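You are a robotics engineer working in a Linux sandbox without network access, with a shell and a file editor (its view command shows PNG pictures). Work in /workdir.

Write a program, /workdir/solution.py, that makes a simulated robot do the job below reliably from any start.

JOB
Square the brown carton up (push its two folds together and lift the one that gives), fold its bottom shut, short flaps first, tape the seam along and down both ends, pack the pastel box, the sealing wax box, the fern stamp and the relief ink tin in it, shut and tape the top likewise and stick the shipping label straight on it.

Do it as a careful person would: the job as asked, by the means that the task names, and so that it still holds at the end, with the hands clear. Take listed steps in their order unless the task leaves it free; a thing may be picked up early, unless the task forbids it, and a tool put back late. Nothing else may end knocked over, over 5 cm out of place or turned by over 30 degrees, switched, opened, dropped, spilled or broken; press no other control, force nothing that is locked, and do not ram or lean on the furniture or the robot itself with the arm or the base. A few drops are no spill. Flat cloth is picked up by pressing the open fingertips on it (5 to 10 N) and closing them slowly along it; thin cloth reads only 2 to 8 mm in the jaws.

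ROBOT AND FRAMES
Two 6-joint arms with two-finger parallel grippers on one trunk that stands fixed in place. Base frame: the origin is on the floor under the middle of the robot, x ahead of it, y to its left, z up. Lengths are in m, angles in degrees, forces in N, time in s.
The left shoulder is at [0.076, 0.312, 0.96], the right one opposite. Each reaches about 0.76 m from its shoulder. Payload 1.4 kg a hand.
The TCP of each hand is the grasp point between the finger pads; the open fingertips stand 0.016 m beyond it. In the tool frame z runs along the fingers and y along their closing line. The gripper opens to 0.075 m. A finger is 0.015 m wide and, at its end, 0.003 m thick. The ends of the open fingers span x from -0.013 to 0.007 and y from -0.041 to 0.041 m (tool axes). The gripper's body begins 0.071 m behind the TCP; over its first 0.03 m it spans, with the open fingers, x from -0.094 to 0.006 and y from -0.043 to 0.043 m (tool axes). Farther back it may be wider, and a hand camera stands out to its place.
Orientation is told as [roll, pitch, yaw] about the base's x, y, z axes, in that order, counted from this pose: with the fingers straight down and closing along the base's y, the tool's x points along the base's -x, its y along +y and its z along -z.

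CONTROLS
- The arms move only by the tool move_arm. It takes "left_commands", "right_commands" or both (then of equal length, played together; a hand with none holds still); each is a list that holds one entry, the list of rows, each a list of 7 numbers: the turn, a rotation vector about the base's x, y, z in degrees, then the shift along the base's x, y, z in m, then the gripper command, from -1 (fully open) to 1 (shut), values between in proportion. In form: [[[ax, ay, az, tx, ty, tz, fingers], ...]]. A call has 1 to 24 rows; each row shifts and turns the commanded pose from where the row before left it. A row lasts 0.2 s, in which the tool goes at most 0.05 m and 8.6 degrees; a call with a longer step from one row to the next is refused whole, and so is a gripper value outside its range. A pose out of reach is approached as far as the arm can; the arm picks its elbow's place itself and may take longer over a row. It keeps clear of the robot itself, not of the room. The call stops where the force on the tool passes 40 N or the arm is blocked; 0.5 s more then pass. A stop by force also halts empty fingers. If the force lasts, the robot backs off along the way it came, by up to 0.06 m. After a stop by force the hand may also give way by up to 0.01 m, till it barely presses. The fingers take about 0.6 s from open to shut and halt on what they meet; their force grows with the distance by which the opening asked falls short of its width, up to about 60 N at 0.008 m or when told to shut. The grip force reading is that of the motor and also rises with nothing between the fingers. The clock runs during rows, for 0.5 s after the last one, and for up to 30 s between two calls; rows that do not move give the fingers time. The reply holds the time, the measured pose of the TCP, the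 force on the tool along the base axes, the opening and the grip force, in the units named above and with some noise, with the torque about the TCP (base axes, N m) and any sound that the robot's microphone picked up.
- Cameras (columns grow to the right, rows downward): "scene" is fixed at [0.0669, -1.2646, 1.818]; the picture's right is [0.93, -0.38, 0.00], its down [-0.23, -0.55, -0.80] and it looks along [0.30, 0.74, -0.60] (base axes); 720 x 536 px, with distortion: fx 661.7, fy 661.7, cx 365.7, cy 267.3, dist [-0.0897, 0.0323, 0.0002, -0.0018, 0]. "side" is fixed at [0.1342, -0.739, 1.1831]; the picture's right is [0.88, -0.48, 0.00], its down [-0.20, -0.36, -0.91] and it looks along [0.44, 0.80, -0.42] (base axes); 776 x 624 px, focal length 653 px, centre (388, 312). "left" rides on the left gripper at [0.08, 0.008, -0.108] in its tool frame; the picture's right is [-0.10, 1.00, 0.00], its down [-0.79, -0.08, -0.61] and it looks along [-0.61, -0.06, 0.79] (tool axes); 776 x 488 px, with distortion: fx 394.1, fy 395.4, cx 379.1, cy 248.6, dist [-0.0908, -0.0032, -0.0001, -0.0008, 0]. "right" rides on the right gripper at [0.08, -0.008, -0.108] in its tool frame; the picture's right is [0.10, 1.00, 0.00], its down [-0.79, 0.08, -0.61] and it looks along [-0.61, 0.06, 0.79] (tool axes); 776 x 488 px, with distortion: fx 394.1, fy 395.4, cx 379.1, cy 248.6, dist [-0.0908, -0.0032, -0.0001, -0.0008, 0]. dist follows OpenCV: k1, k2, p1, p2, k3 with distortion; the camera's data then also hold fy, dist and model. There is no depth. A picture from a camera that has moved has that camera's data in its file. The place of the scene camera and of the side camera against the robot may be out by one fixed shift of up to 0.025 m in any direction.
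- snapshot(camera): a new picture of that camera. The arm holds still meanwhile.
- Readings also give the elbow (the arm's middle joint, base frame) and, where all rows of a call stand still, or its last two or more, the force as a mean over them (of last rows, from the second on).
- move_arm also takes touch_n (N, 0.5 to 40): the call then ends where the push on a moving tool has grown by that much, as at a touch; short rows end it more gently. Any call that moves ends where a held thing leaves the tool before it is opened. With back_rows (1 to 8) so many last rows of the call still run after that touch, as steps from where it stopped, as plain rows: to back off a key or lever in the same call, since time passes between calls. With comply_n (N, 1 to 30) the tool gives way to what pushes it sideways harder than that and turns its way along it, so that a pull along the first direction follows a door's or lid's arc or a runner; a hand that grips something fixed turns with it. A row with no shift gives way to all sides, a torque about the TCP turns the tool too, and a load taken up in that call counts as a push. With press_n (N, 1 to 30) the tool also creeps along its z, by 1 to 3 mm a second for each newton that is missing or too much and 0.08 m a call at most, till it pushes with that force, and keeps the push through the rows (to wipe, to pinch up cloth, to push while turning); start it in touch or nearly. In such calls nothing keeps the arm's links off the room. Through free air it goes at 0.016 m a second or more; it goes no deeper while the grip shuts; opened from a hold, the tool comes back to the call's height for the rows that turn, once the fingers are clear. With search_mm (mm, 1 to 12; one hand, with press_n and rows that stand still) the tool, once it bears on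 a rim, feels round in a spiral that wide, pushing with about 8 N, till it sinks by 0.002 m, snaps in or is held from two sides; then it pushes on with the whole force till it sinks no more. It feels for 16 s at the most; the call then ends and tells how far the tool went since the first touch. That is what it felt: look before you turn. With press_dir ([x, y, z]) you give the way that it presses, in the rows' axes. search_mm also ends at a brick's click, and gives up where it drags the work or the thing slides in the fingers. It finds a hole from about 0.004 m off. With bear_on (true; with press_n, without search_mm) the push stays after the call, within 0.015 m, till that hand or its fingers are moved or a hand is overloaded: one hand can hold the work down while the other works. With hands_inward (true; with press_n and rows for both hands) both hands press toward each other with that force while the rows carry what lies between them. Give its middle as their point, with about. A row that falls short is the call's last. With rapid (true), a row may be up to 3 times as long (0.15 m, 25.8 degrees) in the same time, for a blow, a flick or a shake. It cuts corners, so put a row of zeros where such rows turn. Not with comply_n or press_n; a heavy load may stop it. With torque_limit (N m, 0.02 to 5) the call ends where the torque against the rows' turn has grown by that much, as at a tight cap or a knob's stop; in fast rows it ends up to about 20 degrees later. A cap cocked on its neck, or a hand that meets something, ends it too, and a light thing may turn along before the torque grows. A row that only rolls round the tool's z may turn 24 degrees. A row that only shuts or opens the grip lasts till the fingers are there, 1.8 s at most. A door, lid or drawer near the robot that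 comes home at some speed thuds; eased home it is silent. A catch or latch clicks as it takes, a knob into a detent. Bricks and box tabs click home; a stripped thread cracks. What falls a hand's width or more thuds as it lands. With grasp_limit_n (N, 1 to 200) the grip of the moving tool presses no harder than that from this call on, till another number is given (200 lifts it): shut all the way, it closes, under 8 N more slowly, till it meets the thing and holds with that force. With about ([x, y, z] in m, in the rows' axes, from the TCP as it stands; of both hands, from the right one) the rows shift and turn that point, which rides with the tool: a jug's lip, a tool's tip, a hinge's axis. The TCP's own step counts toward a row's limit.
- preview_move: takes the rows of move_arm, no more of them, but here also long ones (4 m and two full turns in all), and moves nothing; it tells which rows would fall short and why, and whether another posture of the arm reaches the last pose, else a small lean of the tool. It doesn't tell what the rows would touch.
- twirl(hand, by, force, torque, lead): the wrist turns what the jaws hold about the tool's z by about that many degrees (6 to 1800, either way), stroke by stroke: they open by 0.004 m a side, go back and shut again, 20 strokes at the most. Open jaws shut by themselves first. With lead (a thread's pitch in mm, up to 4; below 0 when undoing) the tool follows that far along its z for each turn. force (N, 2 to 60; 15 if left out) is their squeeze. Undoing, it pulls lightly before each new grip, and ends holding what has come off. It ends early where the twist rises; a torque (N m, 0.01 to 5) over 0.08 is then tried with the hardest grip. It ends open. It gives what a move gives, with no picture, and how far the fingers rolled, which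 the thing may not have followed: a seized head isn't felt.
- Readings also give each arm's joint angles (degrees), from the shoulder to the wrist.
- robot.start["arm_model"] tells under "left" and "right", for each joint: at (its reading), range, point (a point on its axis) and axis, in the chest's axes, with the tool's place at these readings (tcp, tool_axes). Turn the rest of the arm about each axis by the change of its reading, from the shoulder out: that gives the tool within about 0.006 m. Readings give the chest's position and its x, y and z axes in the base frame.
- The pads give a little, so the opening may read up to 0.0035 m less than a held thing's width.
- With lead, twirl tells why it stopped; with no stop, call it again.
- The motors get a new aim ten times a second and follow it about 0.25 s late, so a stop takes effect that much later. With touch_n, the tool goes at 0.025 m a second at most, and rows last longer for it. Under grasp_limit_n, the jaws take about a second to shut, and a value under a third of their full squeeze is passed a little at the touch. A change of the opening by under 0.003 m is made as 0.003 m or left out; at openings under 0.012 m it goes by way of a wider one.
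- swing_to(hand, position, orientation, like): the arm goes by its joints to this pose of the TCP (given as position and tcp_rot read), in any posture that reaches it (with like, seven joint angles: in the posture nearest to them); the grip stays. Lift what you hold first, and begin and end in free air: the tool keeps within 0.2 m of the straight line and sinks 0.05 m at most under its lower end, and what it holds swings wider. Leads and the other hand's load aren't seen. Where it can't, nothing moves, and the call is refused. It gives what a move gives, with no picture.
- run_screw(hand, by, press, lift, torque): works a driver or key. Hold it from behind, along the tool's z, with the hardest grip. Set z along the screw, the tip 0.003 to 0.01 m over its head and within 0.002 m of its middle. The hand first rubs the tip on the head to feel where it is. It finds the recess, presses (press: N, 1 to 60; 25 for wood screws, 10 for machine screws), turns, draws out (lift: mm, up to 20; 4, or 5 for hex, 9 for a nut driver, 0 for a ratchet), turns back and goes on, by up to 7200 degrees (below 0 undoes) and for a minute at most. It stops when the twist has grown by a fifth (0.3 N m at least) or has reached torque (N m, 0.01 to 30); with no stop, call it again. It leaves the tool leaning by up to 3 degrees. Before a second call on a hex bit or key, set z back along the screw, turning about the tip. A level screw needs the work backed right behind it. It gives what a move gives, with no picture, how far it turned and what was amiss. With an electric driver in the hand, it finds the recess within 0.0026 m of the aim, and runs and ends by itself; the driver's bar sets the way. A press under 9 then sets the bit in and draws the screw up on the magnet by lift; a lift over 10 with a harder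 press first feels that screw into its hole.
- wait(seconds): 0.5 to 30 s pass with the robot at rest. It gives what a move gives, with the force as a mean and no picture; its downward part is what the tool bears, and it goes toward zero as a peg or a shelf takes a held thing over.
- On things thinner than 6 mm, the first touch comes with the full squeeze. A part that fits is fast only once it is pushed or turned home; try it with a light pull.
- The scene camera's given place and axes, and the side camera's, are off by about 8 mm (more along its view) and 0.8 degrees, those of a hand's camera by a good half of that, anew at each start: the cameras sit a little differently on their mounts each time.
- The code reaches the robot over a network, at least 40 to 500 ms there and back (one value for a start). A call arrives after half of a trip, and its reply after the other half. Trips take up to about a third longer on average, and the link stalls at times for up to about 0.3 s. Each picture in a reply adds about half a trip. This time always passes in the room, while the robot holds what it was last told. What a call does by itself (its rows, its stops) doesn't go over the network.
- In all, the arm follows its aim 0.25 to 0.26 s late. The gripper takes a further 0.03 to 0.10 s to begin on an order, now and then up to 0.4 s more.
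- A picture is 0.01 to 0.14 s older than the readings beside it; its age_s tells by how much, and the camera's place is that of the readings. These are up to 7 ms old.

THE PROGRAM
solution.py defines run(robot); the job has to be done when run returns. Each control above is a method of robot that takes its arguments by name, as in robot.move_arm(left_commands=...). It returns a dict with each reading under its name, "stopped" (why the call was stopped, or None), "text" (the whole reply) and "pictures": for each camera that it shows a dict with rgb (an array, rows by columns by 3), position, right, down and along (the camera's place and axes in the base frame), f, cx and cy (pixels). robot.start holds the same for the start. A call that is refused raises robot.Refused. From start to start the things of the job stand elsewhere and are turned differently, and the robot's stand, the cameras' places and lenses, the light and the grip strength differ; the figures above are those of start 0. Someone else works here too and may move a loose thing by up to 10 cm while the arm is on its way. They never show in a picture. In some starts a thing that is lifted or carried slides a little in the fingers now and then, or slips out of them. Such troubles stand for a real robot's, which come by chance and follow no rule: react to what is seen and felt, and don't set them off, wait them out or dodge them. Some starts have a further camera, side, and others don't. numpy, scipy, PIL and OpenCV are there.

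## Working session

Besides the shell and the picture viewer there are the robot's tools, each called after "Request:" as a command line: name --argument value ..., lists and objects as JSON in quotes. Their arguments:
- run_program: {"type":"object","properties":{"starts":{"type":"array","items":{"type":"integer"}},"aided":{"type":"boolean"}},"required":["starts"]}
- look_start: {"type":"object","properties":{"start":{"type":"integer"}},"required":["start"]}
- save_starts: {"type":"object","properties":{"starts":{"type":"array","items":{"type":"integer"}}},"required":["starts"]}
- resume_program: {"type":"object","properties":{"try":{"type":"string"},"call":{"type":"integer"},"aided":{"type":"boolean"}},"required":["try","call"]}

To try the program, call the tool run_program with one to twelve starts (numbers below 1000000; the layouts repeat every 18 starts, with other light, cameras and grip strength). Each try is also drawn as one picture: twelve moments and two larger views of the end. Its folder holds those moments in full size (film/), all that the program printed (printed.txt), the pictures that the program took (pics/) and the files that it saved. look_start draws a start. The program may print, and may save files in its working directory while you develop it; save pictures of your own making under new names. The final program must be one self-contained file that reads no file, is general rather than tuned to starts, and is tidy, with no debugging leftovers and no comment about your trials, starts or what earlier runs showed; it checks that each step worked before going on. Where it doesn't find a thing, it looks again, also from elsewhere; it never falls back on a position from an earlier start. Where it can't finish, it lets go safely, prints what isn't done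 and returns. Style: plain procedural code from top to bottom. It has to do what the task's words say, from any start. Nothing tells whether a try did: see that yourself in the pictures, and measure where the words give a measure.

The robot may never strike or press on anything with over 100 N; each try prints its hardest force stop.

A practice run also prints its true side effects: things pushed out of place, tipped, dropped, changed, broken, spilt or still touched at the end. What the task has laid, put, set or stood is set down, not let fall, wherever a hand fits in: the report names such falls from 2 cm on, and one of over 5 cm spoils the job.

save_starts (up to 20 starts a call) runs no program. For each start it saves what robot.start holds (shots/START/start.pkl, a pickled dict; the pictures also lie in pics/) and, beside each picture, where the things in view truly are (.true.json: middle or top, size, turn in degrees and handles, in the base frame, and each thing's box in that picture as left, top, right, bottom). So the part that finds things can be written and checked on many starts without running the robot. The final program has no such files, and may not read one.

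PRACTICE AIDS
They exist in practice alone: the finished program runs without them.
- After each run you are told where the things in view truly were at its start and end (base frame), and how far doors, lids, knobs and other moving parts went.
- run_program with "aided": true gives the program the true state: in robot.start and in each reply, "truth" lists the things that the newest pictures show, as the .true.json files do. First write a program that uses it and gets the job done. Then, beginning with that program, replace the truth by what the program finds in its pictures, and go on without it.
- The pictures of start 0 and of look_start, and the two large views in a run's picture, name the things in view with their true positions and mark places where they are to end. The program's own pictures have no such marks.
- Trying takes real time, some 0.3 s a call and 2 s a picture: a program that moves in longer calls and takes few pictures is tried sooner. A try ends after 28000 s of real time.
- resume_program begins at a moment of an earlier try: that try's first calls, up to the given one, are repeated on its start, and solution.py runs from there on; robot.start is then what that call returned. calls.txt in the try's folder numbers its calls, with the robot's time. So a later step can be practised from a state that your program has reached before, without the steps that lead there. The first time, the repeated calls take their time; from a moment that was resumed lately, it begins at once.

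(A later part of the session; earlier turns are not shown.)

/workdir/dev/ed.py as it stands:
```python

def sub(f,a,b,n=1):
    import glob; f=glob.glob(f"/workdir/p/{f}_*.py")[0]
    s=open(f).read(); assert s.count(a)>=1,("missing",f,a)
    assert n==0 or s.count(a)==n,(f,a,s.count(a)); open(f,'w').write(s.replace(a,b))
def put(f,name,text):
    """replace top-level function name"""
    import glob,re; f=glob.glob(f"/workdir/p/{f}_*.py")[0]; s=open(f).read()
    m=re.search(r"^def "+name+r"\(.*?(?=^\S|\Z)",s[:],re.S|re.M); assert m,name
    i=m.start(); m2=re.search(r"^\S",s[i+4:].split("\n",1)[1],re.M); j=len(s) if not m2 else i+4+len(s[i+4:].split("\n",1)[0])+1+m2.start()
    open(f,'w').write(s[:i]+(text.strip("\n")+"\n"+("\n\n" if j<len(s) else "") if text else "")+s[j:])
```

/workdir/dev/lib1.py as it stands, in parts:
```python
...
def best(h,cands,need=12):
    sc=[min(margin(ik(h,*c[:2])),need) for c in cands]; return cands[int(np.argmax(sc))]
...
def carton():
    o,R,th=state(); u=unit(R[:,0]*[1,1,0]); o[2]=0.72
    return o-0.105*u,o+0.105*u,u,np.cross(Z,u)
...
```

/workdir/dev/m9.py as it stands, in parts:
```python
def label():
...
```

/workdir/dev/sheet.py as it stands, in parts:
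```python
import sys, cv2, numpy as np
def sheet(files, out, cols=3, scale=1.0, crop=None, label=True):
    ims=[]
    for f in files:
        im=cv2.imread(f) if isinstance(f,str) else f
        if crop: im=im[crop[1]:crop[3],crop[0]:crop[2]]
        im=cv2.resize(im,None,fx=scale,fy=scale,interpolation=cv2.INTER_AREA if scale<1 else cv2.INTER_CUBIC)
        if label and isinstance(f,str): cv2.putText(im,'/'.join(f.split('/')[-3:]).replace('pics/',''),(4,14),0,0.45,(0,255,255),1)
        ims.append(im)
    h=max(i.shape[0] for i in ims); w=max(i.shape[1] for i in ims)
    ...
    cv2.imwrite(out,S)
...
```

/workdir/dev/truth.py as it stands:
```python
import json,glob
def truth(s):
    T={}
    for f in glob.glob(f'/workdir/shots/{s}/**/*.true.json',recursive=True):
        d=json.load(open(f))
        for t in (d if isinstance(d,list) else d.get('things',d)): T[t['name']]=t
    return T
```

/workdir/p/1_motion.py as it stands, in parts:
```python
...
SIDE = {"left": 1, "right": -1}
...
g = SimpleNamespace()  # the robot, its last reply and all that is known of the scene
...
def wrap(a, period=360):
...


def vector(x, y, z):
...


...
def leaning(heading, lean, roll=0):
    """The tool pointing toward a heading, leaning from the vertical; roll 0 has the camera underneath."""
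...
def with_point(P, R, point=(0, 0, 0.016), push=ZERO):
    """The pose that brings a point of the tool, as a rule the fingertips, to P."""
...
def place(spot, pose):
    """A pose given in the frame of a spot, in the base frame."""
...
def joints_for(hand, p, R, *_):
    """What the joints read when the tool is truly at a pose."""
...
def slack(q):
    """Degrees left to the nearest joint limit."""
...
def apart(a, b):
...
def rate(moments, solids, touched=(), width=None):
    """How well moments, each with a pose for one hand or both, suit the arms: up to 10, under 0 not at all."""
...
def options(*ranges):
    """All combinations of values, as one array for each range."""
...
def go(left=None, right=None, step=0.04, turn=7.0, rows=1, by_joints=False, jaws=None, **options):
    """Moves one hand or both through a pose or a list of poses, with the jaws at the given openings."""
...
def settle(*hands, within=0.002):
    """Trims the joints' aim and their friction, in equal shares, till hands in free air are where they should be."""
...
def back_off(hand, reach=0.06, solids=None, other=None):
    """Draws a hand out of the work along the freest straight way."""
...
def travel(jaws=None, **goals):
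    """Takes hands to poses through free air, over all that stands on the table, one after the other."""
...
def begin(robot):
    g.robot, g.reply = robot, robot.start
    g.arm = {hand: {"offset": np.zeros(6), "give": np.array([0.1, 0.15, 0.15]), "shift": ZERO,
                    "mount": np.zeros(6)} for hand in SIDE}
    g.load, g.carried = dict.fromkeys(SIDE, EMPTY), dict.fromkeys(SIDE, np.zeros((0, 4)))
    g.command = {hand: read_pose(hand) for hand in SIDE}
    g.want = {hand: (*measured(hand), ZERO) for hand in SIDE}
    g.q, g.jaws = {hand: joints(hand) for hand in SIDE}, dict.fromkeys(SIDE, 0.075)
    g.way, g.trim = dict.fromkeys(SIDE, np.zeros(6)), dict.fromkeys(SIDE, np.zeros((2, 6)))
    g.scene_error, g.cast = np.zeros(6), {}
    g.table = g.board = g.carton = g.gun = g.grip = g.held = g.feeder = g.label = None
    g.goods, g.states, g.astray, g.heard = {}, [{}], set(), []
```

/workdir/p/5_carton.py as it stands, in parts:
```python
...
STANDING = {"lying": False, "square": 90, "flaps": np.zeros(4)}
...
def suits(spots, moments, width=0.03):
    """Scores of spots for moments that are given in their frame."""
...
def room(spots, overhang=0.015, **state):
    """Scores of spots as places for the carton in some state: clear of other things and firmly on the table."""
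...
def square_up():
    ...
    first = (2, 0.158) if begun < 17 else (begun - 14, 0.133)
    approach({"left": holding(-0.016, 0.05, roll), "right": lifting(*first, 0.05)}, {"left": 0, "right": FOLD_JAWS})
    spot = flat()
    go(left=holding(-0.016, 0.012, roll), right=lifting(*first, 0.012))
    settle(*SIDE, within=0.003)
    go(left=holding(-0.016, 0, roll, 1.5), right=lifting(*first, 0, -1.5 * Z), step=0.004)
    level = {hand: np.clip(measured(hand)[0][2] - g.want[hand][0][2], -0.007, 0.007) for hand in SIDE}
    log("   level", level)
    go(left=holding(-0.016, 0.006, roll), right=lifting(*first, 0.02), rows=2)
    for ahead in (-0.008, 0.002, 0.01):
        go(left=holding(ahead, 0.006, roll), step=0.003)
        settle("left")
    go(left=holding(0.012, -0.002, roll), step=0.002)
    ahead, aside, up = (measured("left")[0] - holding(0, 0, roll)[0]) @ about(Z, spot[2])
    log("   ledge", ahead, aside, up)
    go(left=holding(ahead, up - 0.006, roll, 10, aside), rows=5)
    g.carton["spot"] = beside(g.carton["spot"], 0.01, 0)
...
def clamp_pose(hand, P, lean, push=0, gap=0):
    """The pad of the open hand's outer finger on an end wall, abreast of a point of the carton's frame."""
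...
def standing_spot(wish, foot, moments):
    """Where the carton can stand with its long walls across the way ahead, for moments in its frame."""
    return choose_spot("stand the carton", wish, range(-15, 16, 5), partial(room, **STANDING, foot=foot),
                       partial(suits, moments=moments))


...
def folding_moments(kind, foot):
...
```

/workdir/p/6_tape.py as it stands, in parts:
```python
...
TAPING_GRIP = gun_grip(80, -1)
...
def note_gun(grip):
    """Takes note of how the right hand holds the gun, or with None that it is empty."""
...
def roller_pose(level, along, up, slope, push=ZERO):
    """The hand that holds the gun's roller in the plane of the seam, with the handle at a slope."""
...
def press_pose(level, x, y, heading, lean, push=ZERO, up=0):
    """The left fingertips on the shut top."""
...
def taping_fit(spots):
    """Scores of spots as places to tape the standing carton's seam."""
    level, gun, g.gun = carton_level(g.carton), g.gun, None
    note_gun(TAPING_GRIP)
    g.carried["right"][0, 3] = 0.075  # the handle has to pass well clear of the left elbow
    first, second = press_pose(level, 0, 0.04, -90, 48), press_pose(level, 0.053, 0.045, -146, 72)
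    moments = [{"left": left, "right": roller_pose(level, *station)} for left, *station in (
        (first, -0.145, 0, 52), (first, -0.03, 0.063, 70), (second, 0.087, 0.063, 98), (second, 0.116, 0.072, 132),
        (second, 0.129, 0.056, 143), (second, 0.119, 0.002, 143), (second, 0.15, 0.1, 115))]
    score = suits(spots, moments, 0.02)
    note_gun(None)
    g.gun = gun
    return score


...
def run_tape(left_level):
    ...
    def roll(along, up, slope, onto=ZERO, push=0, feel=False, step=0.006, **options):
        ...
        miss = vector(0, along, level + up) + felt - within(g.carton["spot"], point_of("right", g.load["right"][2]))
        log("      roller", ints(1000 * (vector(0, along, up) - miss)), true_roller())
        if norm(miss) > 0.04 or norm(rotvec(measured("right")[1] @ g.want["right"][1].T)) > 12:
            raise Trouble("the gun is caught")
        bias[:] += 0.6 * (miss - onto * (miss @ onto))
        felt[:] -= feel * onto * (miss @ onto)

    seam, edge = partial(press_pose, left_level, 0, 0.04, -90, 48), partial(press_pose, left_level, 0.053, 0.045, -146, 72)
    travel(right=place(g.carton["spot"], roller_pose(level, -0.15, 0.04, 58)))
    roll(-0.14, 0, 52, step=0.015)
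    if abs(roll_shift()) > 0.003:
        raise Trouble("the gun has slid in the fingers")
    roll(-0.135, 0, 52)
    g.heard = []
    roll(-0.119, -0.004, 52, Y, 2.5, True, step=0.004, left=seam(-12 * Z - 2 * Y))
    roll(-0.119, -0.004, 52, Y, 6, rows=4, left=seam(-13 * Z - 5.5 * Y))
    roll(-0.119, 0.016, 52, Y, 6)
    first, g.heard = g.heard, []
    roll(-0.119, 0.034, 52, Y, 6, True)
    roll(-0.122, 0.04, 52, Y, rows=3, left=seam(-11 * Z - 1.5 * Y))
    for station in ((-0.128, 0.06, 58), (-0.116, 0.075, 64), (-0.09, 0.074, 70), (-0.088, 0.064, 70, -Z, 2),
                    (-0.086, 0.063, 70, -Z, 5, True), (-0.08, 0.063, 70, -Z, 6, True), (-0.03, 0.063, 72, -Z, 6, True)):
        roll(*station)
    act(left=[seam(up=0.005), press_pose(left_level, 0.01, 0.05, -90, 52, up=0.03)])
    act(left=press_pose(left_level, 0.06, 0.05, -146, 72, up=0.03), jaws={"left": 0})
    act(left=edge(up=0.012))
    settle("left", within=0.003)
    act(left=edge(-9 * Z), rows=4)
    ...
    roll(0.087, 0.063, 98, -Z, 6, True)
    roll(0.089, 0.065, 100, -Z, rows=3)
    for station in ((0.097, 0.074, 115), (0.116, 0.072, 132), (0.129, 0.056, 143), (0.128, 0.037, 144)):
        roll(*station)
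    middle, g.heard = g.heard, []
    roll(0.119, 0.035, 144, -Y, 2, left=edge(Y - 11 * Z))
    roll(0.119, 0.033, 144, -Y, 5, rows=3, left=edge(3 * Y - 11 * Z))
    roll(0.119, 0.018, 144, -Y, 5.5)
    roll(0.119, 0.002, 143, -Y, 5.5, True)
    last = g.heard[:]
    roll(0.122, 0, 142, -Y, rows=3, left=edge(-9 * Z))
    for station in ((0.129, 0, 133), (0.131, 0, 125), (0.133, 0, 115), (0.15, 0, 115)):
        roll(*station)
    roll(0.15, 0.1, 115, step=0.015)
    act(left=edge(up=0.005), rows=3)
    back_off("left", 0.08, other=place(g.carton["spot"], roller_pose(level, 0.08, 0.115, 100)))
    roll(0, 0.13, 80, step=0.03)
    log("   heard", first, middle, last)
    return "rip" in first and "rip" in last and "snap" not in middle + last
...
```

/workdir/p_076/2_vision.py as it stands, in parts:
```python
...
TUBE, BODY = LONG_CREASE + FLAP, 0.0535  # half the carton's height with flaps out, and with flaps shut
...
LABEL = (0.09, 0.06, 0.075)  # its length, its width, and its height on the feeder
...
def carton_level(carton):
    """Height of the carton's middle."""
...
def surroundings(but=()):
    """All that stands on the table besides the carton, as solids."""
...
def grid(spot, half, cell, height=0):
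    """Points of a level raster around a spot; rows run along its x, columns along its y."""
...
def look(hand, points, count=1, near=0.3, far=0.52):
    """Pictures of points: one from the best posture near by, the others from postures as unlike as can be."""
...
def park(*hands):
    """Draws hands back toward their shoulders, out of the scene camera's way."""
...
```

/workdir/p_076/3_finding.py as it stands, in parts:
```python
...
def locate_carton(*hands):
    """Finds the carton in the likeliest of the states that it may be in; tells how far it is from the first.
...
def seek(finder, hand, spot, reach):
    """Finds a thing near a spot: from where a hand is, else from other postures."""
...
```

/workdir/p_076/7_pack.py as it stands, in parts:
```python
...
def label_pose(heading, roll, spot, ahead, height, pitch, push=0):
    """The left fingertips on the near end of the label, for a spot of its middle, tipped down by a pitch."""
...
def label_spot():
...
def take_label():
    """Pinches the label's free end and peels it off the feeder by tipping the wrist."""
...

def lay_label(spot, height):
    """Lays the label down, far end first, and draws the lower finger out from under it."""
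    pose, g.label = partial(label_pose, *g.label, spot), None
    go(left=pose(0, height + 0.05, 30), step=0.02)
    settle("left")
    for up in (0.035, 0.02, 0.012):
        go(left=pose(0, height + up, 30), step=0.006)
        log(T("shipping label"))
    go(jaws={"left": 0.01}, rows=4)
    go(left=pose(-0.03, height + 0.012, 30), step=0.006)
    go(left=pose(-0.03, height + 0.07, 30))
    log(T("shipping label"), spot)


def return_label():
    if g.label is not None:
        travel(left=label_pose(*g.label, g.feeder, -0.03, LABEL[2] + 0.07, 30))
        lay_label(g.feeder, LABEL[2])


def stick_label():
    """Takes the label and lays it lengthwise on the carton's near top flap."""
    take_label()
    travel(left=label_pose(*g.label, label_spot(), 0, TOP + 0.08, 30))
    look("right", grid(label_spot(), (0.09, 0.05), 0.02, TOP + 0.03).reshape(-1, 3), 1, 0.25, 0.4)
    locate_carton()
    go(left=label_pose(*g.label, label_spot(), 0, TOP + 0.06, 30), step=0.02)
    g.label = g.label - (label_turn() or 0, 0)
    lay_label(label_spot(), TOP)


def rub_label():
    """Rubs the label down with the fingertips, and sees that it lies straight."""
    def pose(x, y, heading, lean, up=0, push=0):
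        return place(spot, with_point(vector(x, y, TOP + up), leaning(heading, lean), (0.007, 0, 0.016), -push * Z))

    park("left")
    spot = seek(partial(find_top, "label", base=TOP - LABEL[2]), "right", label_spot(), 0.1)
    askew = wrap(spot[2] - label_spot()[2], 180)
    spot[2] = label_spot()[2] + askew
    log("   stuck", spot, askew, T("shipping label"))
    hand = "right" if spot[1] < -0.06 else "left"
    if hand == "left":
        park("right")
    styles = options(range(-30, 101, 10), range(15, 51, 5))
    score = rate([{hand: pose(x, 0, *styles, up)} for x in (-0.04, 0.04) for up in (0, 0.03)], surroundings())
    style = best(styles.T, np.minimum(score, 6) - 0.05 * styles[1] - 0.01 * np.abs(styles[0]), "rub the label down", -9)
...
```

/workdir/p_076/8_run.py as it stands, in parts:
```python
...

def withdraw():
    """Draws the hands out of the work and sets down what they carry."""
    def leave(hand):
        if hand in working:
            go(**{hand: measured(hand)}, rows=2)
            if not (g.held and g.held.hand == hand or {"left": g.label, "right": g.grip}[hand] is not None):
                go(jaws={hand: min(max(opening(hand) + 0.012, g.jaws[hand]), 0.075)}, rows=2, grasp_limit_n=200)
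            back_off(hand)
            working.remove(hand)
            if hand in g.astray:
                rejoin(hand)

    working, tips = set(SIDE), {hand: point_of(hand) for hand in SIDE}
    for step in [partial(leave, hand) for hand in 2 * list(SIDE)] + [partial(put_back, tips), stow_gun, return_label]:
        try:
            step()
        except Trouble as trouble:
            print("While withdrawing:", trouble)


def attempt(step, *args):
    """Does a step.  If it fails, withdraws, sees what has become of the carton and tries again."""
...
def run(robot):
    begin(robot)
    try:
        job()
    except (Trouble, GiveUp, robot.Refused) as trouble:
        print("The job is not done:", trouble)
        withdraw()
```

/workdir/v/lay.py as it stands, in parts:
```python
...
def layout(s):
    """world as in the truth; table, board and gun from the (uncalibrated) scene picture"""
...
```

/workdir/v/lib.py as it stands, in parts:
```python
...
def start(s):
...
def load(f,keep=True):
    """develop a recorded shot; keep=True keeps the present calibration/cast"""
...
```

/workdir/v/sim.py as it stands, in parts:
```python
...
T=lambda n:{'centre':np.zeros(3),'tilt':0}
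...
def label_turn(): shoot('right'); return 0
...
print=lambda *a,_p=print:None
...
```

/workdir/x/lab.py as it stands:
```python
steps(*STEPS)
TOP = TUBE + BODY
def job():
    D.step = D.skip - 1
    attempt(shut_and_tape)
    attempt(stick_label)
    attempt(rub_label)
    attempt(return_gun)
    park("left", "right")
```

```bash
cd /workdir; dev/lg 077_start36 14 14 | grep -v -E "TEXT|roller" | sed -n '14,26p'; cat > /tmp/a.py <<'E'
exec(open('/workdir/v/lib.py').read())
start(0)
pic=load(f'/workdir/runs/075_start36/shot005.pkl',False); print(g.arm)
for level in (TUBE,BODY):
 for spot in ((0.462,-0.106,48),(0.47,-0.12,45),(0.44,-0.15,48),(0.44,-0.2,42)):
  spot=np.array(spot); print(spot,level)
  for st in ((-0.15,0.04,58),(-0.14,0,52),(-0.119,0.034,52),(-0.128,0.06,58),(-0.116,0.075,64),(0.129,0.056,143),(0.119,0.002,143),(0.133,0,115)):
    q=joints_for('right',*place(spot,roller_pose(level,*st))); print('  ',st,q.round(),slack(q).round())
E
python3 /tmp/a.py
```

```text
t707.4 L 417,-68,924 e-4,3,-9/1 F0,0,-4 m37 w57.1  | c456,-103,841 psi49 th88 bb68 fb67
t708.9 L 417,-68,913 e-5,3,-10/2 F1,-1,-8 m38 w44.2  | c456,-103,841 psi49 th88 bb81 fb81
t710.3 L 419,-71,905 e-3,0,-5/1 F1,-1,-10 m39 w43.9  | c456,-103,841 psi49 th88 
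t711.7 L 419,-71,903 e-2,0,-7/1 F0,0,-10 m39 w43.9 
t722.6 R 670,-281,1019 e-4,2,-15/3 F1,0,0 m-5 w21.8 
t724.2 R 676,-286,977 e-2,0,-2/1 F1,0,0 m-0 w21.8 
   roll shift -0.5999999999998923 0.4874406
t726.0 R 674,-282,970 e-2,1,-8/1 F0,0,0 m1 w21.8 
t727.6 L 424,-74,902 e2,-3,-1/1 F0,0,-11 m40 w43.9 R 663,-272,975 e-3,2,-2/2 F-1,2,0 m7 w21.8 
t729.4 L 428,-77,903 e6,-7,-1/2 F0,0,-10 m40 w43.9 R 654,-257,967 e-9,13,-6/6 F-3,1,0 m9 w21.8  | c440,-88,841 psi51 th88 
t731.0 R 654,-257,979 e-9,13,-11/6 F-3,2,1 m7 w21.8 
t732.6 R 654,-257,999 e-9,12,-10/6 F-3,2,1 m5 w21.8  | c440,-87,841 psi51 th88 
t734.4 L 427,-77,903 e5,-6,-1/2 F-3,3,-8 m40 w43.9 R 648,-256,1012 e-1,0,-2/1 F0,0,0 m11 w21.8 
{'left': {'offset': array([-0.222, -0.356,  0.593,  1.962, -1.555, -0.206]), 'give': array([0.084, 0.135, 0.151]), 'mount': array([ 0.   ,  0.004, -0.011, -0.351, -0.269, -0.209]), 'shift': array([ 0.012,  0.004, -0.005])}, 'right': {'offset': array([ 0.679, -1.041,  1.414, -2.597,  1.079, -1.246]), 'give': array([0.128, 0.1  , 0.159]), 'mount': array([-0.002, -0.   ,  0.002,  0.131,  0.094, -0.191]), 'shift': array([-0.003,  0.001, -0.002])}}
[ 0.462 -0.106 48.   ] 0.12190000000000001
   (-0.15, 0.04, 58) [-15.  55.  44.  13.  23.  14.] -0.0
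   (-0.14, 0, 52) [-15.  60.  49.   3.  22.  20.] 3.0
   (-0.119, 0.034, 52) [-14.  52.  55.   3.  23.  21.] 8.0
   (-0.128, 0.06, 58) [-14.  48.  52.  10.  24.  15.] 6.0
   (-0.116, 0.075, 64) [-12.  39.  61.  10.  27.  10.] 12.0
   (0.129, 0.056, 143) [ 78.  -1. 134. -34. 127. -47.] 41.0
   (0.119, 0.002, 143) [ 76.   7. 141. -49. 126. -48.] 34.0
   (0.133, 0, 115) [ 57. -11. 139. -26. 103. -22.] 36.0
[ 0.47 -0.12 45.  ] 0.12190000000000001
   (-0.15, 0.04, 58) [-17.  54.  47.  11.  24.  15.] 2.0
   (-0.14, 0, 52) [-18.  58.  51.   1.  22.  21.] 5.0
   (-0.119, 0.034, 52) [-16.  51.  58.   1.  23.  22.] 9.0
   (-0.128, 0.06, 58) [-16.  47.  54.   9.  25.  16.] 7.0
   (-0.116, 0.075, 64) [-14.  38.  63.   9.  28.  11.] 13.0
   (0.129, 0.056, 143) [ 75.   1. 132. -34. 128. -47.] 43.0
   (0.119, 0.002, 143) [ 74.   8. 140. -49. 126. -48.] 35.0
   (0.133, 0, 115) [ 56. -10. 138. -26. 104. -22.] 37.0
[ 0.44 -0.15 48.  ] 0.12190000000000001
   (-0.15, 0.04, 58) [-20.  53.  47.  17.  18.   9.] 2.0
   (-0.14, 0, 52) [-20.  58.  51.   8.  17.  15.] 5.0
   (-0.119, 0.034, 52) [-19.  50.  58.   8.  18.  16.] 10.0
   (-0.128, 0.06, 58) [-19.  46.  55.  15.  19.  10.] 8.0
   (-0.116, 0.075, 64) [-17.  37.  64.  14.  22.   6.] 14.0
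   (0.129, 0.056, 143) [ 81. -12. 143. -32. 130. -47.] 32.0
   (0.119, 0.002, 143) [ 79.  -3. 151. -49. 128. -47.] 24.0
   (0.133, 0, 115) [ 56. -24. 147. -21. 102. -22.] 28.0
[ 0.44 -0.2  42.  ] 0.12190000000000001
   (-0.15, 0.04, 58) [-27.  51.  51.  18.  17.   7.] 5.0
   (-0.14, 0, 52) [-28.  55.  55.   8.  16.  12.] 8.0
   (-0.119, 0.034, 52) [-27.  48.  61.   8.  16.  14.] 12.0
   (-0.128, 0.06, 58) [-26.  44.  58.  15.  18.   8.] 10.0
   (-0.116, 0.075, 64) [-25.  35.  67.  14.  20.   4.] 16.0
   (0.129, 0.056, 143) [ 77. -15. 145. -30. 133. -46.] 30.0
   (0.119, 0.002, 143) [ 75.  -6. 154. -48. 131. -47.] 21.0
   (0.133, 0, 115) [ 52. -29. 149. -19. 103. -22.] 26.0
[ 0.462 -0.106 48.   ] 0.0535
   (-0.15, 0.04, 58) [-15.  57.  56.  -1.  23.  14.] 9.0
   (-0.14, 0, 52) [-15.  65.  55.  -8.  22.  20.] 8.0
   (-0.119, 0.034, 52) [-14.  56.  64.  -9.  23.  21.] 14.0
   (-0.128, 0.06, 58) [-14.  50.  64.  -4.  24.  15.] 14.0
   (-0.116, 0.075, 64) [-12.  41.  74.  -5.  27.  10.] 21.0
   (0.129, 0.056, 143) [ 78.  11. 141. -53. 127. -47.] 34.0
   (0.119, 0.002, 143) [ 76.  23. 145. -69. 126. -48.] 19.0
   (0.133, 0, 115) [ 57.  -0. 148. -47. 103. -22.] 27.0
[ 0.47 -0.12 45.  ] 0.0535
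   (-0.15, 0.04, 58) [-17.  56.  58.  -3.  24.  15.] 10.0
   (-0.14, 0, 52) [-18.  63.  58. -10.  22.  21.] 9.0
   (-0.119, 0.034, 52) [-16.  55.  65. -11.  23.  22.] 15.0
   (-0.128, 0.06, 58) [-16.  49.  66.  -5.  25.  16.] 16.0
   (-0.116, 0.075, 64) [-14.  40.  75.  -6.  28.  11.] 22.0
   (0.129, 0.056, 143) [ 75.  12. 140. -52. 128. -47.] 35.0
   (0.119, 0.002, 143) [ 74.  24. 144. -68. 126. -48.] 20.0
   (0.133, 0, 115) [ 56.   1. 147. -47. 104. -22.] 28.0
[ 0.44 -0.15 48.  ] 0.0535
   (-0.15, 0.04, 58) [-20.  55.  59.   3.  18.   9.] 10.0
   (-0.14, 0, 52) [-20.  62.  58.  -4.  17.  15.] 10.0
   (-0.119, 0.034, 52) [-19.  54.  66.  -5.  18.  16.] 16.0
   (-0.128, 0.06, 58) [-19.  48.  67.   1.  19.  10.] 16.0
   (-0.116, 0.075, 64) [-17.  39.  77.  -1.  22.   6.] 20.0
   (0.129, 0.056, 143) [ 81.   2. 152. -54. 130. -47.] 23.0
   (0.119, 0.002, 143) [ 79.  17. 157. -74. 128. -47.] 14.0
   (0.133, 0, 115) [ 56. -12. 158. -44. 102. -22.] 17.0
[ 0.44 -0.2  42.  ] 0.0535
   (-0.15, 0.04, 58) [-27.  53.  62.   4.  17.   7.] 13.0
   (-0.14, 0, 52) [-28.  60.  62.  -3.  16.  12.] 12.0
   (-0.119, 0.034, 52) [-27.  52.  69.  -4.  16.  14.] 14.0
   (-0.128, 0.06, 58) [-26.  46.  70.   1.  18.   8.] 16.0
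   (-0.116, 0.075, 64) [-25.  37.  80.  -0.  20.   4.] 18.0
   (0.129, 0.056, 143) [ 77.  -1. 154. -53. 133. -46.] 21.0
   (0.119, 0.002, 143) [ 75.  16. 159. -75. 131. -47.] 13.0
   (0.133, 0, 115) [ 52. -17. 161. -43. 103. -22.] 14.0
```

```bash
cd /workdir; python3 - <<'E'
exec(open('/workdir/dev/ed.py').read())
sub(6,'''roller_pose(level, -0.15, 0.04, 58)))
    roll(-0.14, 0, 52, step=0.015)''','''roller_pose(level, -0.144, 0.005, 56)))
    roll(-0.138, -0.006, 52, step=0.015)''')
sub(6,"roll(-0.135, 0, 52)","roll(-0.133, -0.007, 52)")
sub(6,'''    roll(-0.119, -0.004, 52, Y, 2.5, True, step=0.004, left=seam(-12 * Z - 2 * Y))
    roll(-0.119, -0.004, 52, Y, 6, rows=4, left=seam(-13 * Z - 5.5 * Y))
    roll(-0.119, 0.016, 52, Y, 6)
    first, g.heard = g.heard, []
    roll(-0.119, 0.034, 52, Y, 6, True)
''','''    roll(-0.119, -0.007, 52, Y, 2.5, True, step=0.004, left=seam(-12 * Z - 2 * Y))
    roll(-0.119, -0.007, 52, Y, 5, rows=4, left=seam(-13 * Z - 4 * Y))
    roll(-0.119, 0.014, 52, Y, 5.2)
    first, g.heard = g.heard, []
    roll(-0.119, 0.034, 52, Y, 5.4, True)
''')
sub(6,"(first, -0.145, 0, 52)","(first, -0.138, -0.006, 52)")
sub(6,"roll(0.119, 0.002, 143, -Y, 5.5, True)","roll(0.119, 0, 143, -Y, 5.5, True)")
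sub(6,"roll(0.122, 0, 142, -Y, rows=3","roll(0.122, -0.002, 142, -Y, rows=3")
E
cat v/lay.py | head -30; cat > /tmp/a.py <<'E'
exec(open('/workdir/v/lay.py').read())
def log(*a): pass
for s in (0,4):
  layout(s); g.gun=None; g.goods={}
  for foot in (0,90):
    g.carton.update(STANDING); g.carton['foot']=foot; g.carton['square']=90; level=carton_level(g.carton)
    print('layout',s,'foot',foot)
    spots=options((0.43,0.46,0.49) if s==0 else (0.40,0.43,0.46),(-0.1,-0.16,-0.22),(42,48,54)).T
    note_gun(TAPING_GRIP); g.carried['right'][0,3]=0.075
    first, second = press_pose(level, 0, 0.04, -90, 48), press_pose(level, 0.053, 0.045, -146, 72)
    cols=[suits(spots,[{'right':roller_pose(level,-0.138,-0.006,52)}],0.02),suits(spots,[{'left':first}],0.02),suits(spots,[{'left':second}],0.02)]
    cols+=[suits(spots,[{'left':second,'right':roller_pose(level,*st)}],0.02) for st in ((0.116,0.072,132),(0.129,0.056,143),(0.119,0.002,143))]
    note_gun(None)
    cols+=[room(spots,**STANDING,foot=foot),suits(spots,folding_moments('long',foot)),suits(spots,[{hand: clamp_pose(hand, vector(-0.0483, 0, TUBE + 0.028), 70) for hand in SIDE}],0.075)+4]
    for sp,r in zip(spots,np.array(cols).T):
        if r.min()>-9: print('  ',sp,r.round().astype(int))
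E
python3 /tmp/a.py
```

```text
exec(open('/workdir/v/lib.py').read())
D=SimpleNamespace(); log=lambda *a:None
def layout(s):
    """world as in the truth; table, board and gun from the (uncalibrated) scene picture"""
    st=start(s); f=f'/tmp/lay{s}.pkl'; t=truth(s)
    if not os.path.exists(f):
        pics=[develop(st['pictures']['scene'],'scene')]; g.table=find_table(pics)
        if s==15: g.table=np.array([0.21,-0.57,0])
        fl=find_flat_carton(pics); g.carton={'spot':fl}
        c=t['brown carton']; sp=np.r_[(np.array(c['centre'])+0.07*about(Z,c['yaw'])[:,0])[:2],c['yaw']+90]; off=(sp-fl)*[1,1,0]
        pics[0]['hand']='x'; g.board=find_board(pics); gun=find_gun(pics,facing(0.24,-0.28)+10*Z,(0.26,0.22))
        if gun is None: print('no gun',s)
        if s in (13,17): gun=np.array([0.015,-0.27,-30])-off+(s==13)*np.array([-0.05,-0.06,0])
        pickle.dump((g.table+off,g.board+off,sp,None if gun is None else gun+off,off),open(f,'wb'))
    g.table,g.board,sp,g.gun,off=pickle.load(open(f,'rb')); g.home=g.gun
    g.carton={"spot":sp,"lying":True,"square":2,"foot":0,"flaps":np.zeros(4)}
    sp=lambda n:np.r_[t[n]['centre'][:2],t[n]['yaw']+90*(t[n]['size'][1]>t[n]['size'][0])]
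    g.goods={n:sp(n) for n in GOODS}; g.feeder=sp('shipping label'); g.feeder[2]=wrap(g.feeder[2],180); return off
layout 0 foot 0
   [ 0.46 -0.1  48.  ] [ 7 10 10  4  3 10 -3  6 12]
   [ 0.46 -0.16 42.  ] [10 10 10  2 -1 10 -2  6 10]
   [ 0.46 -0.16 48.  ] [-3 10 10 10 10 10 -3  6  6]
   [ 0.46 -0.22 42.  ] [-3 10 10 10  9 10 -2 -9  0]
   [ 0.49 -0.1  48.  ] [-9 10 10  1 -1 10  9  6 14]
   [ 0.49 -0.16 42.  ] [-1 10  6  0 -7  5 10  1 14]
layout 0 foot 90
   [ 0.46 -0.1  42.  ] [ 9 10 10 -1 -7  7 -2  6 10]
   [ 0.46 -0.1  48.  ] [ 9 10 10 10  9  0 -3  6 12]
   [ 0.46 -0.1  54.  ] [-4 10 10 10 10 -5 -4  6 12]
   [ 0.46 -0.16 42.  ] [ 9 10 10  4  7  7 -2  6 10]
   [ 0.46 -0.16 48.  ] [ 2 10 10 10 10  0 -3  6  6]
   [ 0.46 -0.22 42.  ] [ 3 10 10 10 10  4 -2  6  0]
   [ 0.49 -0.1  48.  ] [-3 10 10  5  5 10  9  6 14]
   [ 0.49 -0.16 42.  ] [ 3 10 10  0 -2 10 10  6 14]
layout 4 foot 0
   [ 0.43 -0.1  48.  ] [10 10 10  7  1  4 23  6 -3]
   [ 0.43 -0.1  54.  ] [ 4 10 10 10  0  4 23  6 -1]
   [ 0.43 -0.16 42.  ] [10 10 10  5  6 10 23  6 -5]
   [ 0.43 -0.16 48.  ] [10 10 10 10  4  8 22  6 -3]
   [ 0.43 -0.22 42.  ] [ 9 10 10 10 10 10 21  3 -5]
   [ 0.46 -0.1  48.  ] [-1 10 10  4  3 10 12  6 12]
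   [ 0.46 -0.16 42.  ] [ 8 10 10  2 -1 10 11  6 10]
   [ 0.46 -0.16 48.  ] [-3 10 10 10 10 10 11  6  6]
   [ 0.46 -0.22 42.  ] [-3 10 10 10  9 10 10 -9  0]
layout 4 foot 90
   [ 0.43 -0.1  42.  ] [ 5 10 -1 -1 -3 -5 23  6 -5]
   [ 0.43 -0.1  48.  ] [-5 10  7  7  1 -8 23  6 -3]
   [ 0.43 -0.16 42.  ] [ 3 10 -4 -4 -4 -5 22  6 -5]
   [ 0.43 -0.16 48.  ] [-6 10  6  6  1 -8 21  6 -3]
   [ 0.43 -0.22 42.  ] [ 2 10 10 10  4 -5 20  6 -5]
```

```bash
cd /workdir; python3 - <<'E'
exec(open('/workdir/dev/ed.py').read())
sub(6,"partial(room, **STANDING, foot=foot)","partial(room, overhang=0.035, **STANDING, foot=foot)")
put(7,"lay_label",'''
def lower_label(spot, height):
    """Lays the label down, far end first."""
    pose = partial(label_pose, *g.label, spot)
    go(left=pose(0, height + 0.05, 30), step=0.02)
    settle("left")
    go(left=pose(0, height + 0.012, 30), step=0.005)


def release_label(spot, height):
    """Draws the lower finger out from under the label and off its glue."""
    pose, g.label = partial(label_pose, *g.label, spot), None
    go(jaws={"left": 0.01}, rows=4)
    go(left=pose(-0.06, height + 0.014, 30), step=0.006)
    log(T("shipping label"), spot)
    go(left=pose(-0.07, height + 0.07, 30))
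''')
put(7,"return_label",'''
def return_label():
    if g.label is not None:
        travel(left=label_pose(*g.label, g.feeder, 0, LABEL[2] + 0.07, 30))
        lower_label(g.feeder, LABEL[2])
        release_label(g.feeder, LABEL[2])


def dab_pose(spot, heading, lean, x, y, up=0, push=0):
    """The right fingertips on a point of the label where it lies on the carton."""
    return place(spot, with_point(vector(x, y, TOP + up), leaning(heading, lean), (0.005, 0, 0.016), -push * Z))


def dab_style(spot, places, **other):
    """Heading and lean in which the right hand reaches places along the label."""
    styles = options(range(40, 171, 10), range(5, 51, 5))
    score = rate([{"right": dab_pose(spot, *styles, x, 0, up), **other} for x in places for up in (0, 0.03)],
                 surroundings(), width=0)
    return best(styles.T, np.minimum(score, 10) - 0.05 * np.abs(styles[1] - 20) - 0.01 * np.abs(styles[0] - 100),
                "press the label", -9)
''')
put(7,"stick_label",'''
def stick_label():
    """Takes the label and lays it lengthwise on the carton's near top flap.

    The right hand holds it down while the left lets go.
    """
    if g.labelled:
        return
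    if g.label is None:
        take_label()
    travel(left=label_pose(*g.label, label_spot(), 0, TOP + 0.08, 30))
    look("right", grid(label_spot(), (0.09, 0.05), 0.02, TOP + 0.03).reshape(-1, 3), 1, 0.25, 0.4)
    locate_carton()
    spot = label_spot()
    go(left=label_pose(*g.label, spot, 0, TOP + 0.06, 30), step=0.02)
    g.label = g.label - (label_turn() or 0, 0)
    dab = partial(dab_pose, spot, *dab_style(spot, [0.028], left=label_pose(*g.label, spot, 0, TOP + 0.012, 30)), 0.028, 0)
    lower_label(spot, TOP)
    log(T("shipping label"))
    g.labelled = True
    travel(right=dab(0.035), jaws={"right": 0})
    settle("right", within=0.003)
    go(right=[dab(), dab(0, 7)], step=0.008, rows=4)
    release_label(spot, TOP)
    go(right=[dab(), dab(0.04)], step=0.02, rows=2)
''')
put(7,"rub_label",'''
def press_label():
    """Sees that the label lies straight, and presses it down all over."""
    park("left")
    spot = seek(partial(find_top, "label", base=TOP - LABEL[2]), "right", label_spot(), 0.1)
    locate_carton()
    askew = wrap(spot[2] - label_spot()[2], 180)
    spot[2] = label_spot()[2] + askew
    log("   stuck", spot, askew, T("shipping label"))
    dab = partial(dab_pose, spot, *dab_style(spot, (-0.04, 0.04)))
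    travel(right=dab(0.037, 0, 0.03), jaws={"right": 0})
    settle("right", within=0.003)
    for y in (0, 0.018, -0.018):
        go(right=[dab(x, y, up, push) for x in np.linspace(0.037, -0.037, 6)
                  for up, push in ((0.01, 0), (0, 1), (0, 6), (0, 6), (0.01, 0))], step=0.02, rows=2 - abs(y) // 0.01)
        log(T("shipping label"))
    back_off("right")
    if abs(askew) > 8:
        print(f"The label lies askew by {abs(askew):.0f} degrees.")
'''.replace(", rows=2 - abs(y) // 0.01)",", rows=2)").replace("(0, 6), (0, 6), ","(0, 6), "))
sub(8,"attempt(rub_label)","attempt(press_label)")
sub(8,"[partial(put_back, tips), stow_gun, return_label]","[partial(put_back, tips), stow_gun, *more]")
sub(8,"def withdraw():","def withdraw(*more):")
sub(8,'''        print("The job is not done:", trouble)
        withdraw()''','''        print("The job is not done:", trouble)
        withdraw(return_label)''')
sub(8,'''{"left": g.label, "right": g.grip}[hand] is not None):''','''{"left": g.label, "right": g.grip}[hand] is not None):''')
sub(1,"g.goods, g.states, g.astray, g.heard = {}, [{}], set(), []","g.goods, g.states, g.astray, g.heard, g.labelled = {}, [{}], set(), [], False")
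sub(9,"rub_label","press_label")
E
sed -i 's/rub_label/press_label/' v/sim.py x/lab.py; sed -n '/^def park/,/^def /p;/^def look/,/^def /p' p/2_vision.py; sed -n '/^def locate_carton/,$p' p/3_finding.py
```

```text
def look(hand, points, count=1, near=0.3, far=0.52):
    """Pictures of points: one from the best posture near by, the others from postures as unlike as can be."""
    p, R, q, share = viewpoints(hand, points, near, far)
    if len(q) < 4 * count:
        return []
    good = np.flatnonzero(share >= min(0.6, np.sort(share)[-4 * count]))
    steep = -(R @ [-0.4, 0, 0.92])[:, 2]
    chosen = [np.argmax(share + 0.6 * steep - 0.002 * norm(q - g.q[hand]))]
    while len(chosen) < count:
        unlike = norm((q[good, None] - q[chosen]) * [1, 1, 1, 1, 1.2, 0.5]).min(1)
        chosen.append(good[(unlike * share[good]).argmax()])
    pictures = []
    while chosen:
        i = chosen.pop(np.abs(q[chosen] - g.q[hand]).max(1).argmin())
        travel(**{hand: (p[i], R[i])})
        pictures.append(shoot(hand))
    return pictures


def park(*hands):
def park(*hands):
    """Draws hands back toward their shoulders, out of the scene camera's way."""
    sight = g.eye + np.linspace(0.3, 1, 30)[:, None] * ([0.44, -0.08, 0.8] - g.eye)
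    goals = {}
    for hand in hands:
        heading = SIDE[hand] * np.arange(0, 71, 10.0)
        p, R = shoulder(hand) + apply(about(Z, heading), [0.23, 0, 0.03]), leaning(heading, 10)
        gap = norm(balls(hand, (p, R))[0][:, :, None] - sight).min((1, 2))
        gap = np.minimum(np.minimum(gap, 0.3), 8 * clearance(hand, (p, R), everything()))
        best = np.argmax(gap - 0.0005 * np.abs(heading))
        goals[hand] = p[best], R[best]
    travel(**goals, jaws=dict.fromkeys(hands, 0.075))
def locate_carton(*hands):
    """Finds the carton in the likeliest of the states that it may be in; tells how far it is from the first.

    The given hands look from good postures, and from others if that does not do.
    """
    def seek_within(reach, turns=(0,)):
        for number, state in enumerate(states):
            for turn in turns:
                share, carton = fit_carton(pictures, reach, {**state, "spot": state["spot"] + turn * Z})
                found.append((share - 0.03 * (number > 0) - 0.05 * (turn != 0), len(found), carton))

    states, points, found = [{**g.carton, **state} for state in g.states], carton_points(**g.states[0]), []
    pictures = [picture for hand in hands for picture in look(hand, points)]
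    pictures += [shoot(camera) for camera in ("left", "right", "scene") if camera not in hands]
    seek_within(0.04)
    if max(found)[0] < 0.75:
        seek_within(0.12)
    if max(found)[0] < 0.62 and hands:
        pictures, found = [picture for hand in hands for picture in look(hand, points, 2, 0.4, 0.6)], []
        park(*hands)
        pictures.append(shoot("scene"))
        seek_within(0.14, (0, 60, -60))
    share, _, carton = max(found)
    if share < 0.52:
        raise Trouble("the carton is not where it should be")
    g.carton, g.states = carton, [{}]
    return norm((carton["spot"] - states[0]["spot"]) * [1, 1, 0.002])


def seek(finder, hand, spot, reach):
    """Finds a thing near a spot: from where a hand is, else from other postures."""
    found = finder([shoot(hand)], spot, (0.04, 0.04))
    for count, half in ((2, reach), (4, 2 * reach)):
        if found is None:
            pictures = look(hand, grid(spot, (half, half), half / 3).reshape(-1, 3), count, 0.28, 0.6)
            found = finder(pictures + [shoot("scene")], spot, (half, half))
    if found is None:
        raise Trouble("a thing is not in sight")
    return found


def survey():
    """Calibrates arms and cameras on the flat carton, and finds all the things."""
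    pictures = [develop(g.robot.start["pictures"]["scene"], "scene")]
    g.eye = pictures[0]["pose"][0]
    park("left", "right")
    pictures.append(shoot("scene"))
    g.table = find_table(pictures)
    spot = find_flat_carton(pictures)
    g.carton = {"spot": spot, "lying": True, "square": 2, "foot": 0, "flaps": np.zeros(4)}
    g.board = beside(g.table, 0.38, 0)
    zones = {"left": (facing(0.22, 0.26), (0.22, 0.26)), "right": (facing(0.24, -0.28), (0.2, 0.16))}
    for hand, count in (("right", 2), ("left", 4)):
        pictures += look(hand, carton_points(), 6, 0.33, 0.56)
        pictures += look(hand, grid(*zones[hand], 0.04).reshape(-1, 3), count, 0.33, 0.6)
        park(hand)
    pictures.append(shoot("scene"))
    calibrate(pictures[1:])
    g.table = find_table(pictures[1:])
    g.board = find_board(pictures)

    def first(finder, hand, turn=0):
        spot, half = zones[hand]
        found = finder(pictures[1:], spot + turn * Z, np.add(half, 0.06))
        return seek(finder, hand, spot + turn * Z, 0.16) if found is None else found

    g.gun = g.home = first(find_gun, "right", 10)
    g.goods = {name: first(partial(find_top, name), "left") for name in GOODS}
    g.feeder = first(partial(find_top, "label"), "left")
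    g.feeder[2] = g.table[2] + wrap(g.feeder[2] - g.table[2], 180)
```

```bash
cd /workdir; python3 v/sim.py 1 | cut -c1-200 && dev/go 62 && (V=1 python3 v/sim.py 13 17 > /tmp/s1.txt 2>&1 &)
```

```text
--- 1 t=1048 calls=405 pics=122 cpu=126
  square_up[69s] trunkl-4@square_up:168 arms-9@square_up:172
  fold_short_flaps[57s] arms4@fold_short_flaps:381
  fold_long_flaps[40s] arms13@swing_flaps:369
  fold_short_flaps[59s] arms3@fold_short_flaps:381
  fold_long_flaps[40s] arms14@swing_flaps:369
  label 10,3,10,10,10,10,10,6,9,6,5,8,4,10
  Traceback (most recent call last):
  File "/workdir/p/1_motion.py", line 300, in clearance
    return np.min(gaps + ([] if other is None else [apart((P, r), other)]), 0)
           ~~~~~~^^^^^^^^^^^^^^^^^^^^^^^^^^^^^^^^^^^^^^^^^^^^^^^^^^^^^^^^^^^^^
    return _wrapreduction(a, np.minimum, 'min', axis, None, out,
                          keepdims=keepdims, initial=initial, where=where)
    return ufunc.reduce(obj, axis, dtype, out, **passkwargs)
           ~~~~~~~~~~~~^^^^^^^^^^^^^^^^^^^^^^^^^^^^^^^^^^^^^
ValueError: setting an array element with a sequence. The requested array has an inhomogeneous shape after 1 dimensions. The detected shape was (5,) + inhomogeneous part.

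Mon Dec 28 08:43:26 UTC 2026
```

```bash
cd /workdir; pkill -f v/sim.py; python3 - <<'E'
exec(open('/workdir/dev/ed.py').read())
sub(1,"return np.min(gaps + ([] if other is None else [apart((P, r), other)]), 0)","return np.min(np.broadcast_arrays(*gaps, 1 if other is None else apart((P, r), other)), 0)")
E
V=1 PRE="(survey(), g.carton.update(lying=False,foot=90,square=90,flaps=np.full(4,90.),spot=np.array([0.46,-0.11,48]) if s in (0,1) else np.array([0.44,-0.24,36])), g.goods.clear(), attempt(stick_label), attempt(press_label))" python3 v/sim.py 0 1 3 4 12| cut -c1-200
```

```text
--- 0 t=117 calls=34 pics=11 cpu=4
  label 10,10,10,10,10,10,7,2,3,-23,-3,-23,-23,-23
  stick_label[63s] 
  press_label[48s] 
  DONE
--- 1 t=107 calls=32 pics=11 cpu=5
  label 10,3,10,10,10,10,10,6,9,6,5,8,4,10
  stick_label[54s] 
  press_label[48s] 
  DONE
--- 3 t=109 calls=32 pics=11 cpu=4
  label -23,-2,-9,-4,-4,-12,-5,-23,-10,-23,-23,-23,-23,-23
  stick_label[53s] 
  press_label[50s] 
  DONE
--- 4 t=111 calls=34 pics=11 cpu=4
  label -2,10,-5,10,-9,10,-16,10,-24,10,-50,-15,-62,-23
  stick_label[57s] arms9@stick_label:153
  press_label[49s] 
  DONE
--- 12 t=111 calls=33 pics=11 cpu=4
  label 1,10,-1,10,-6,10,-11,10,-19,10,-37,-7,-58,-23
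  stick_label[56s] 
  press_label[49s] 
  DONE
```

```bash
cd /workdir; dev/go 60 && (V=1 python3 v/sim.py 13 17 > /tmp/s1.txt 2>&1 &)
```

```text
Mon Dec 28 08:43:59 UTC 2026
```

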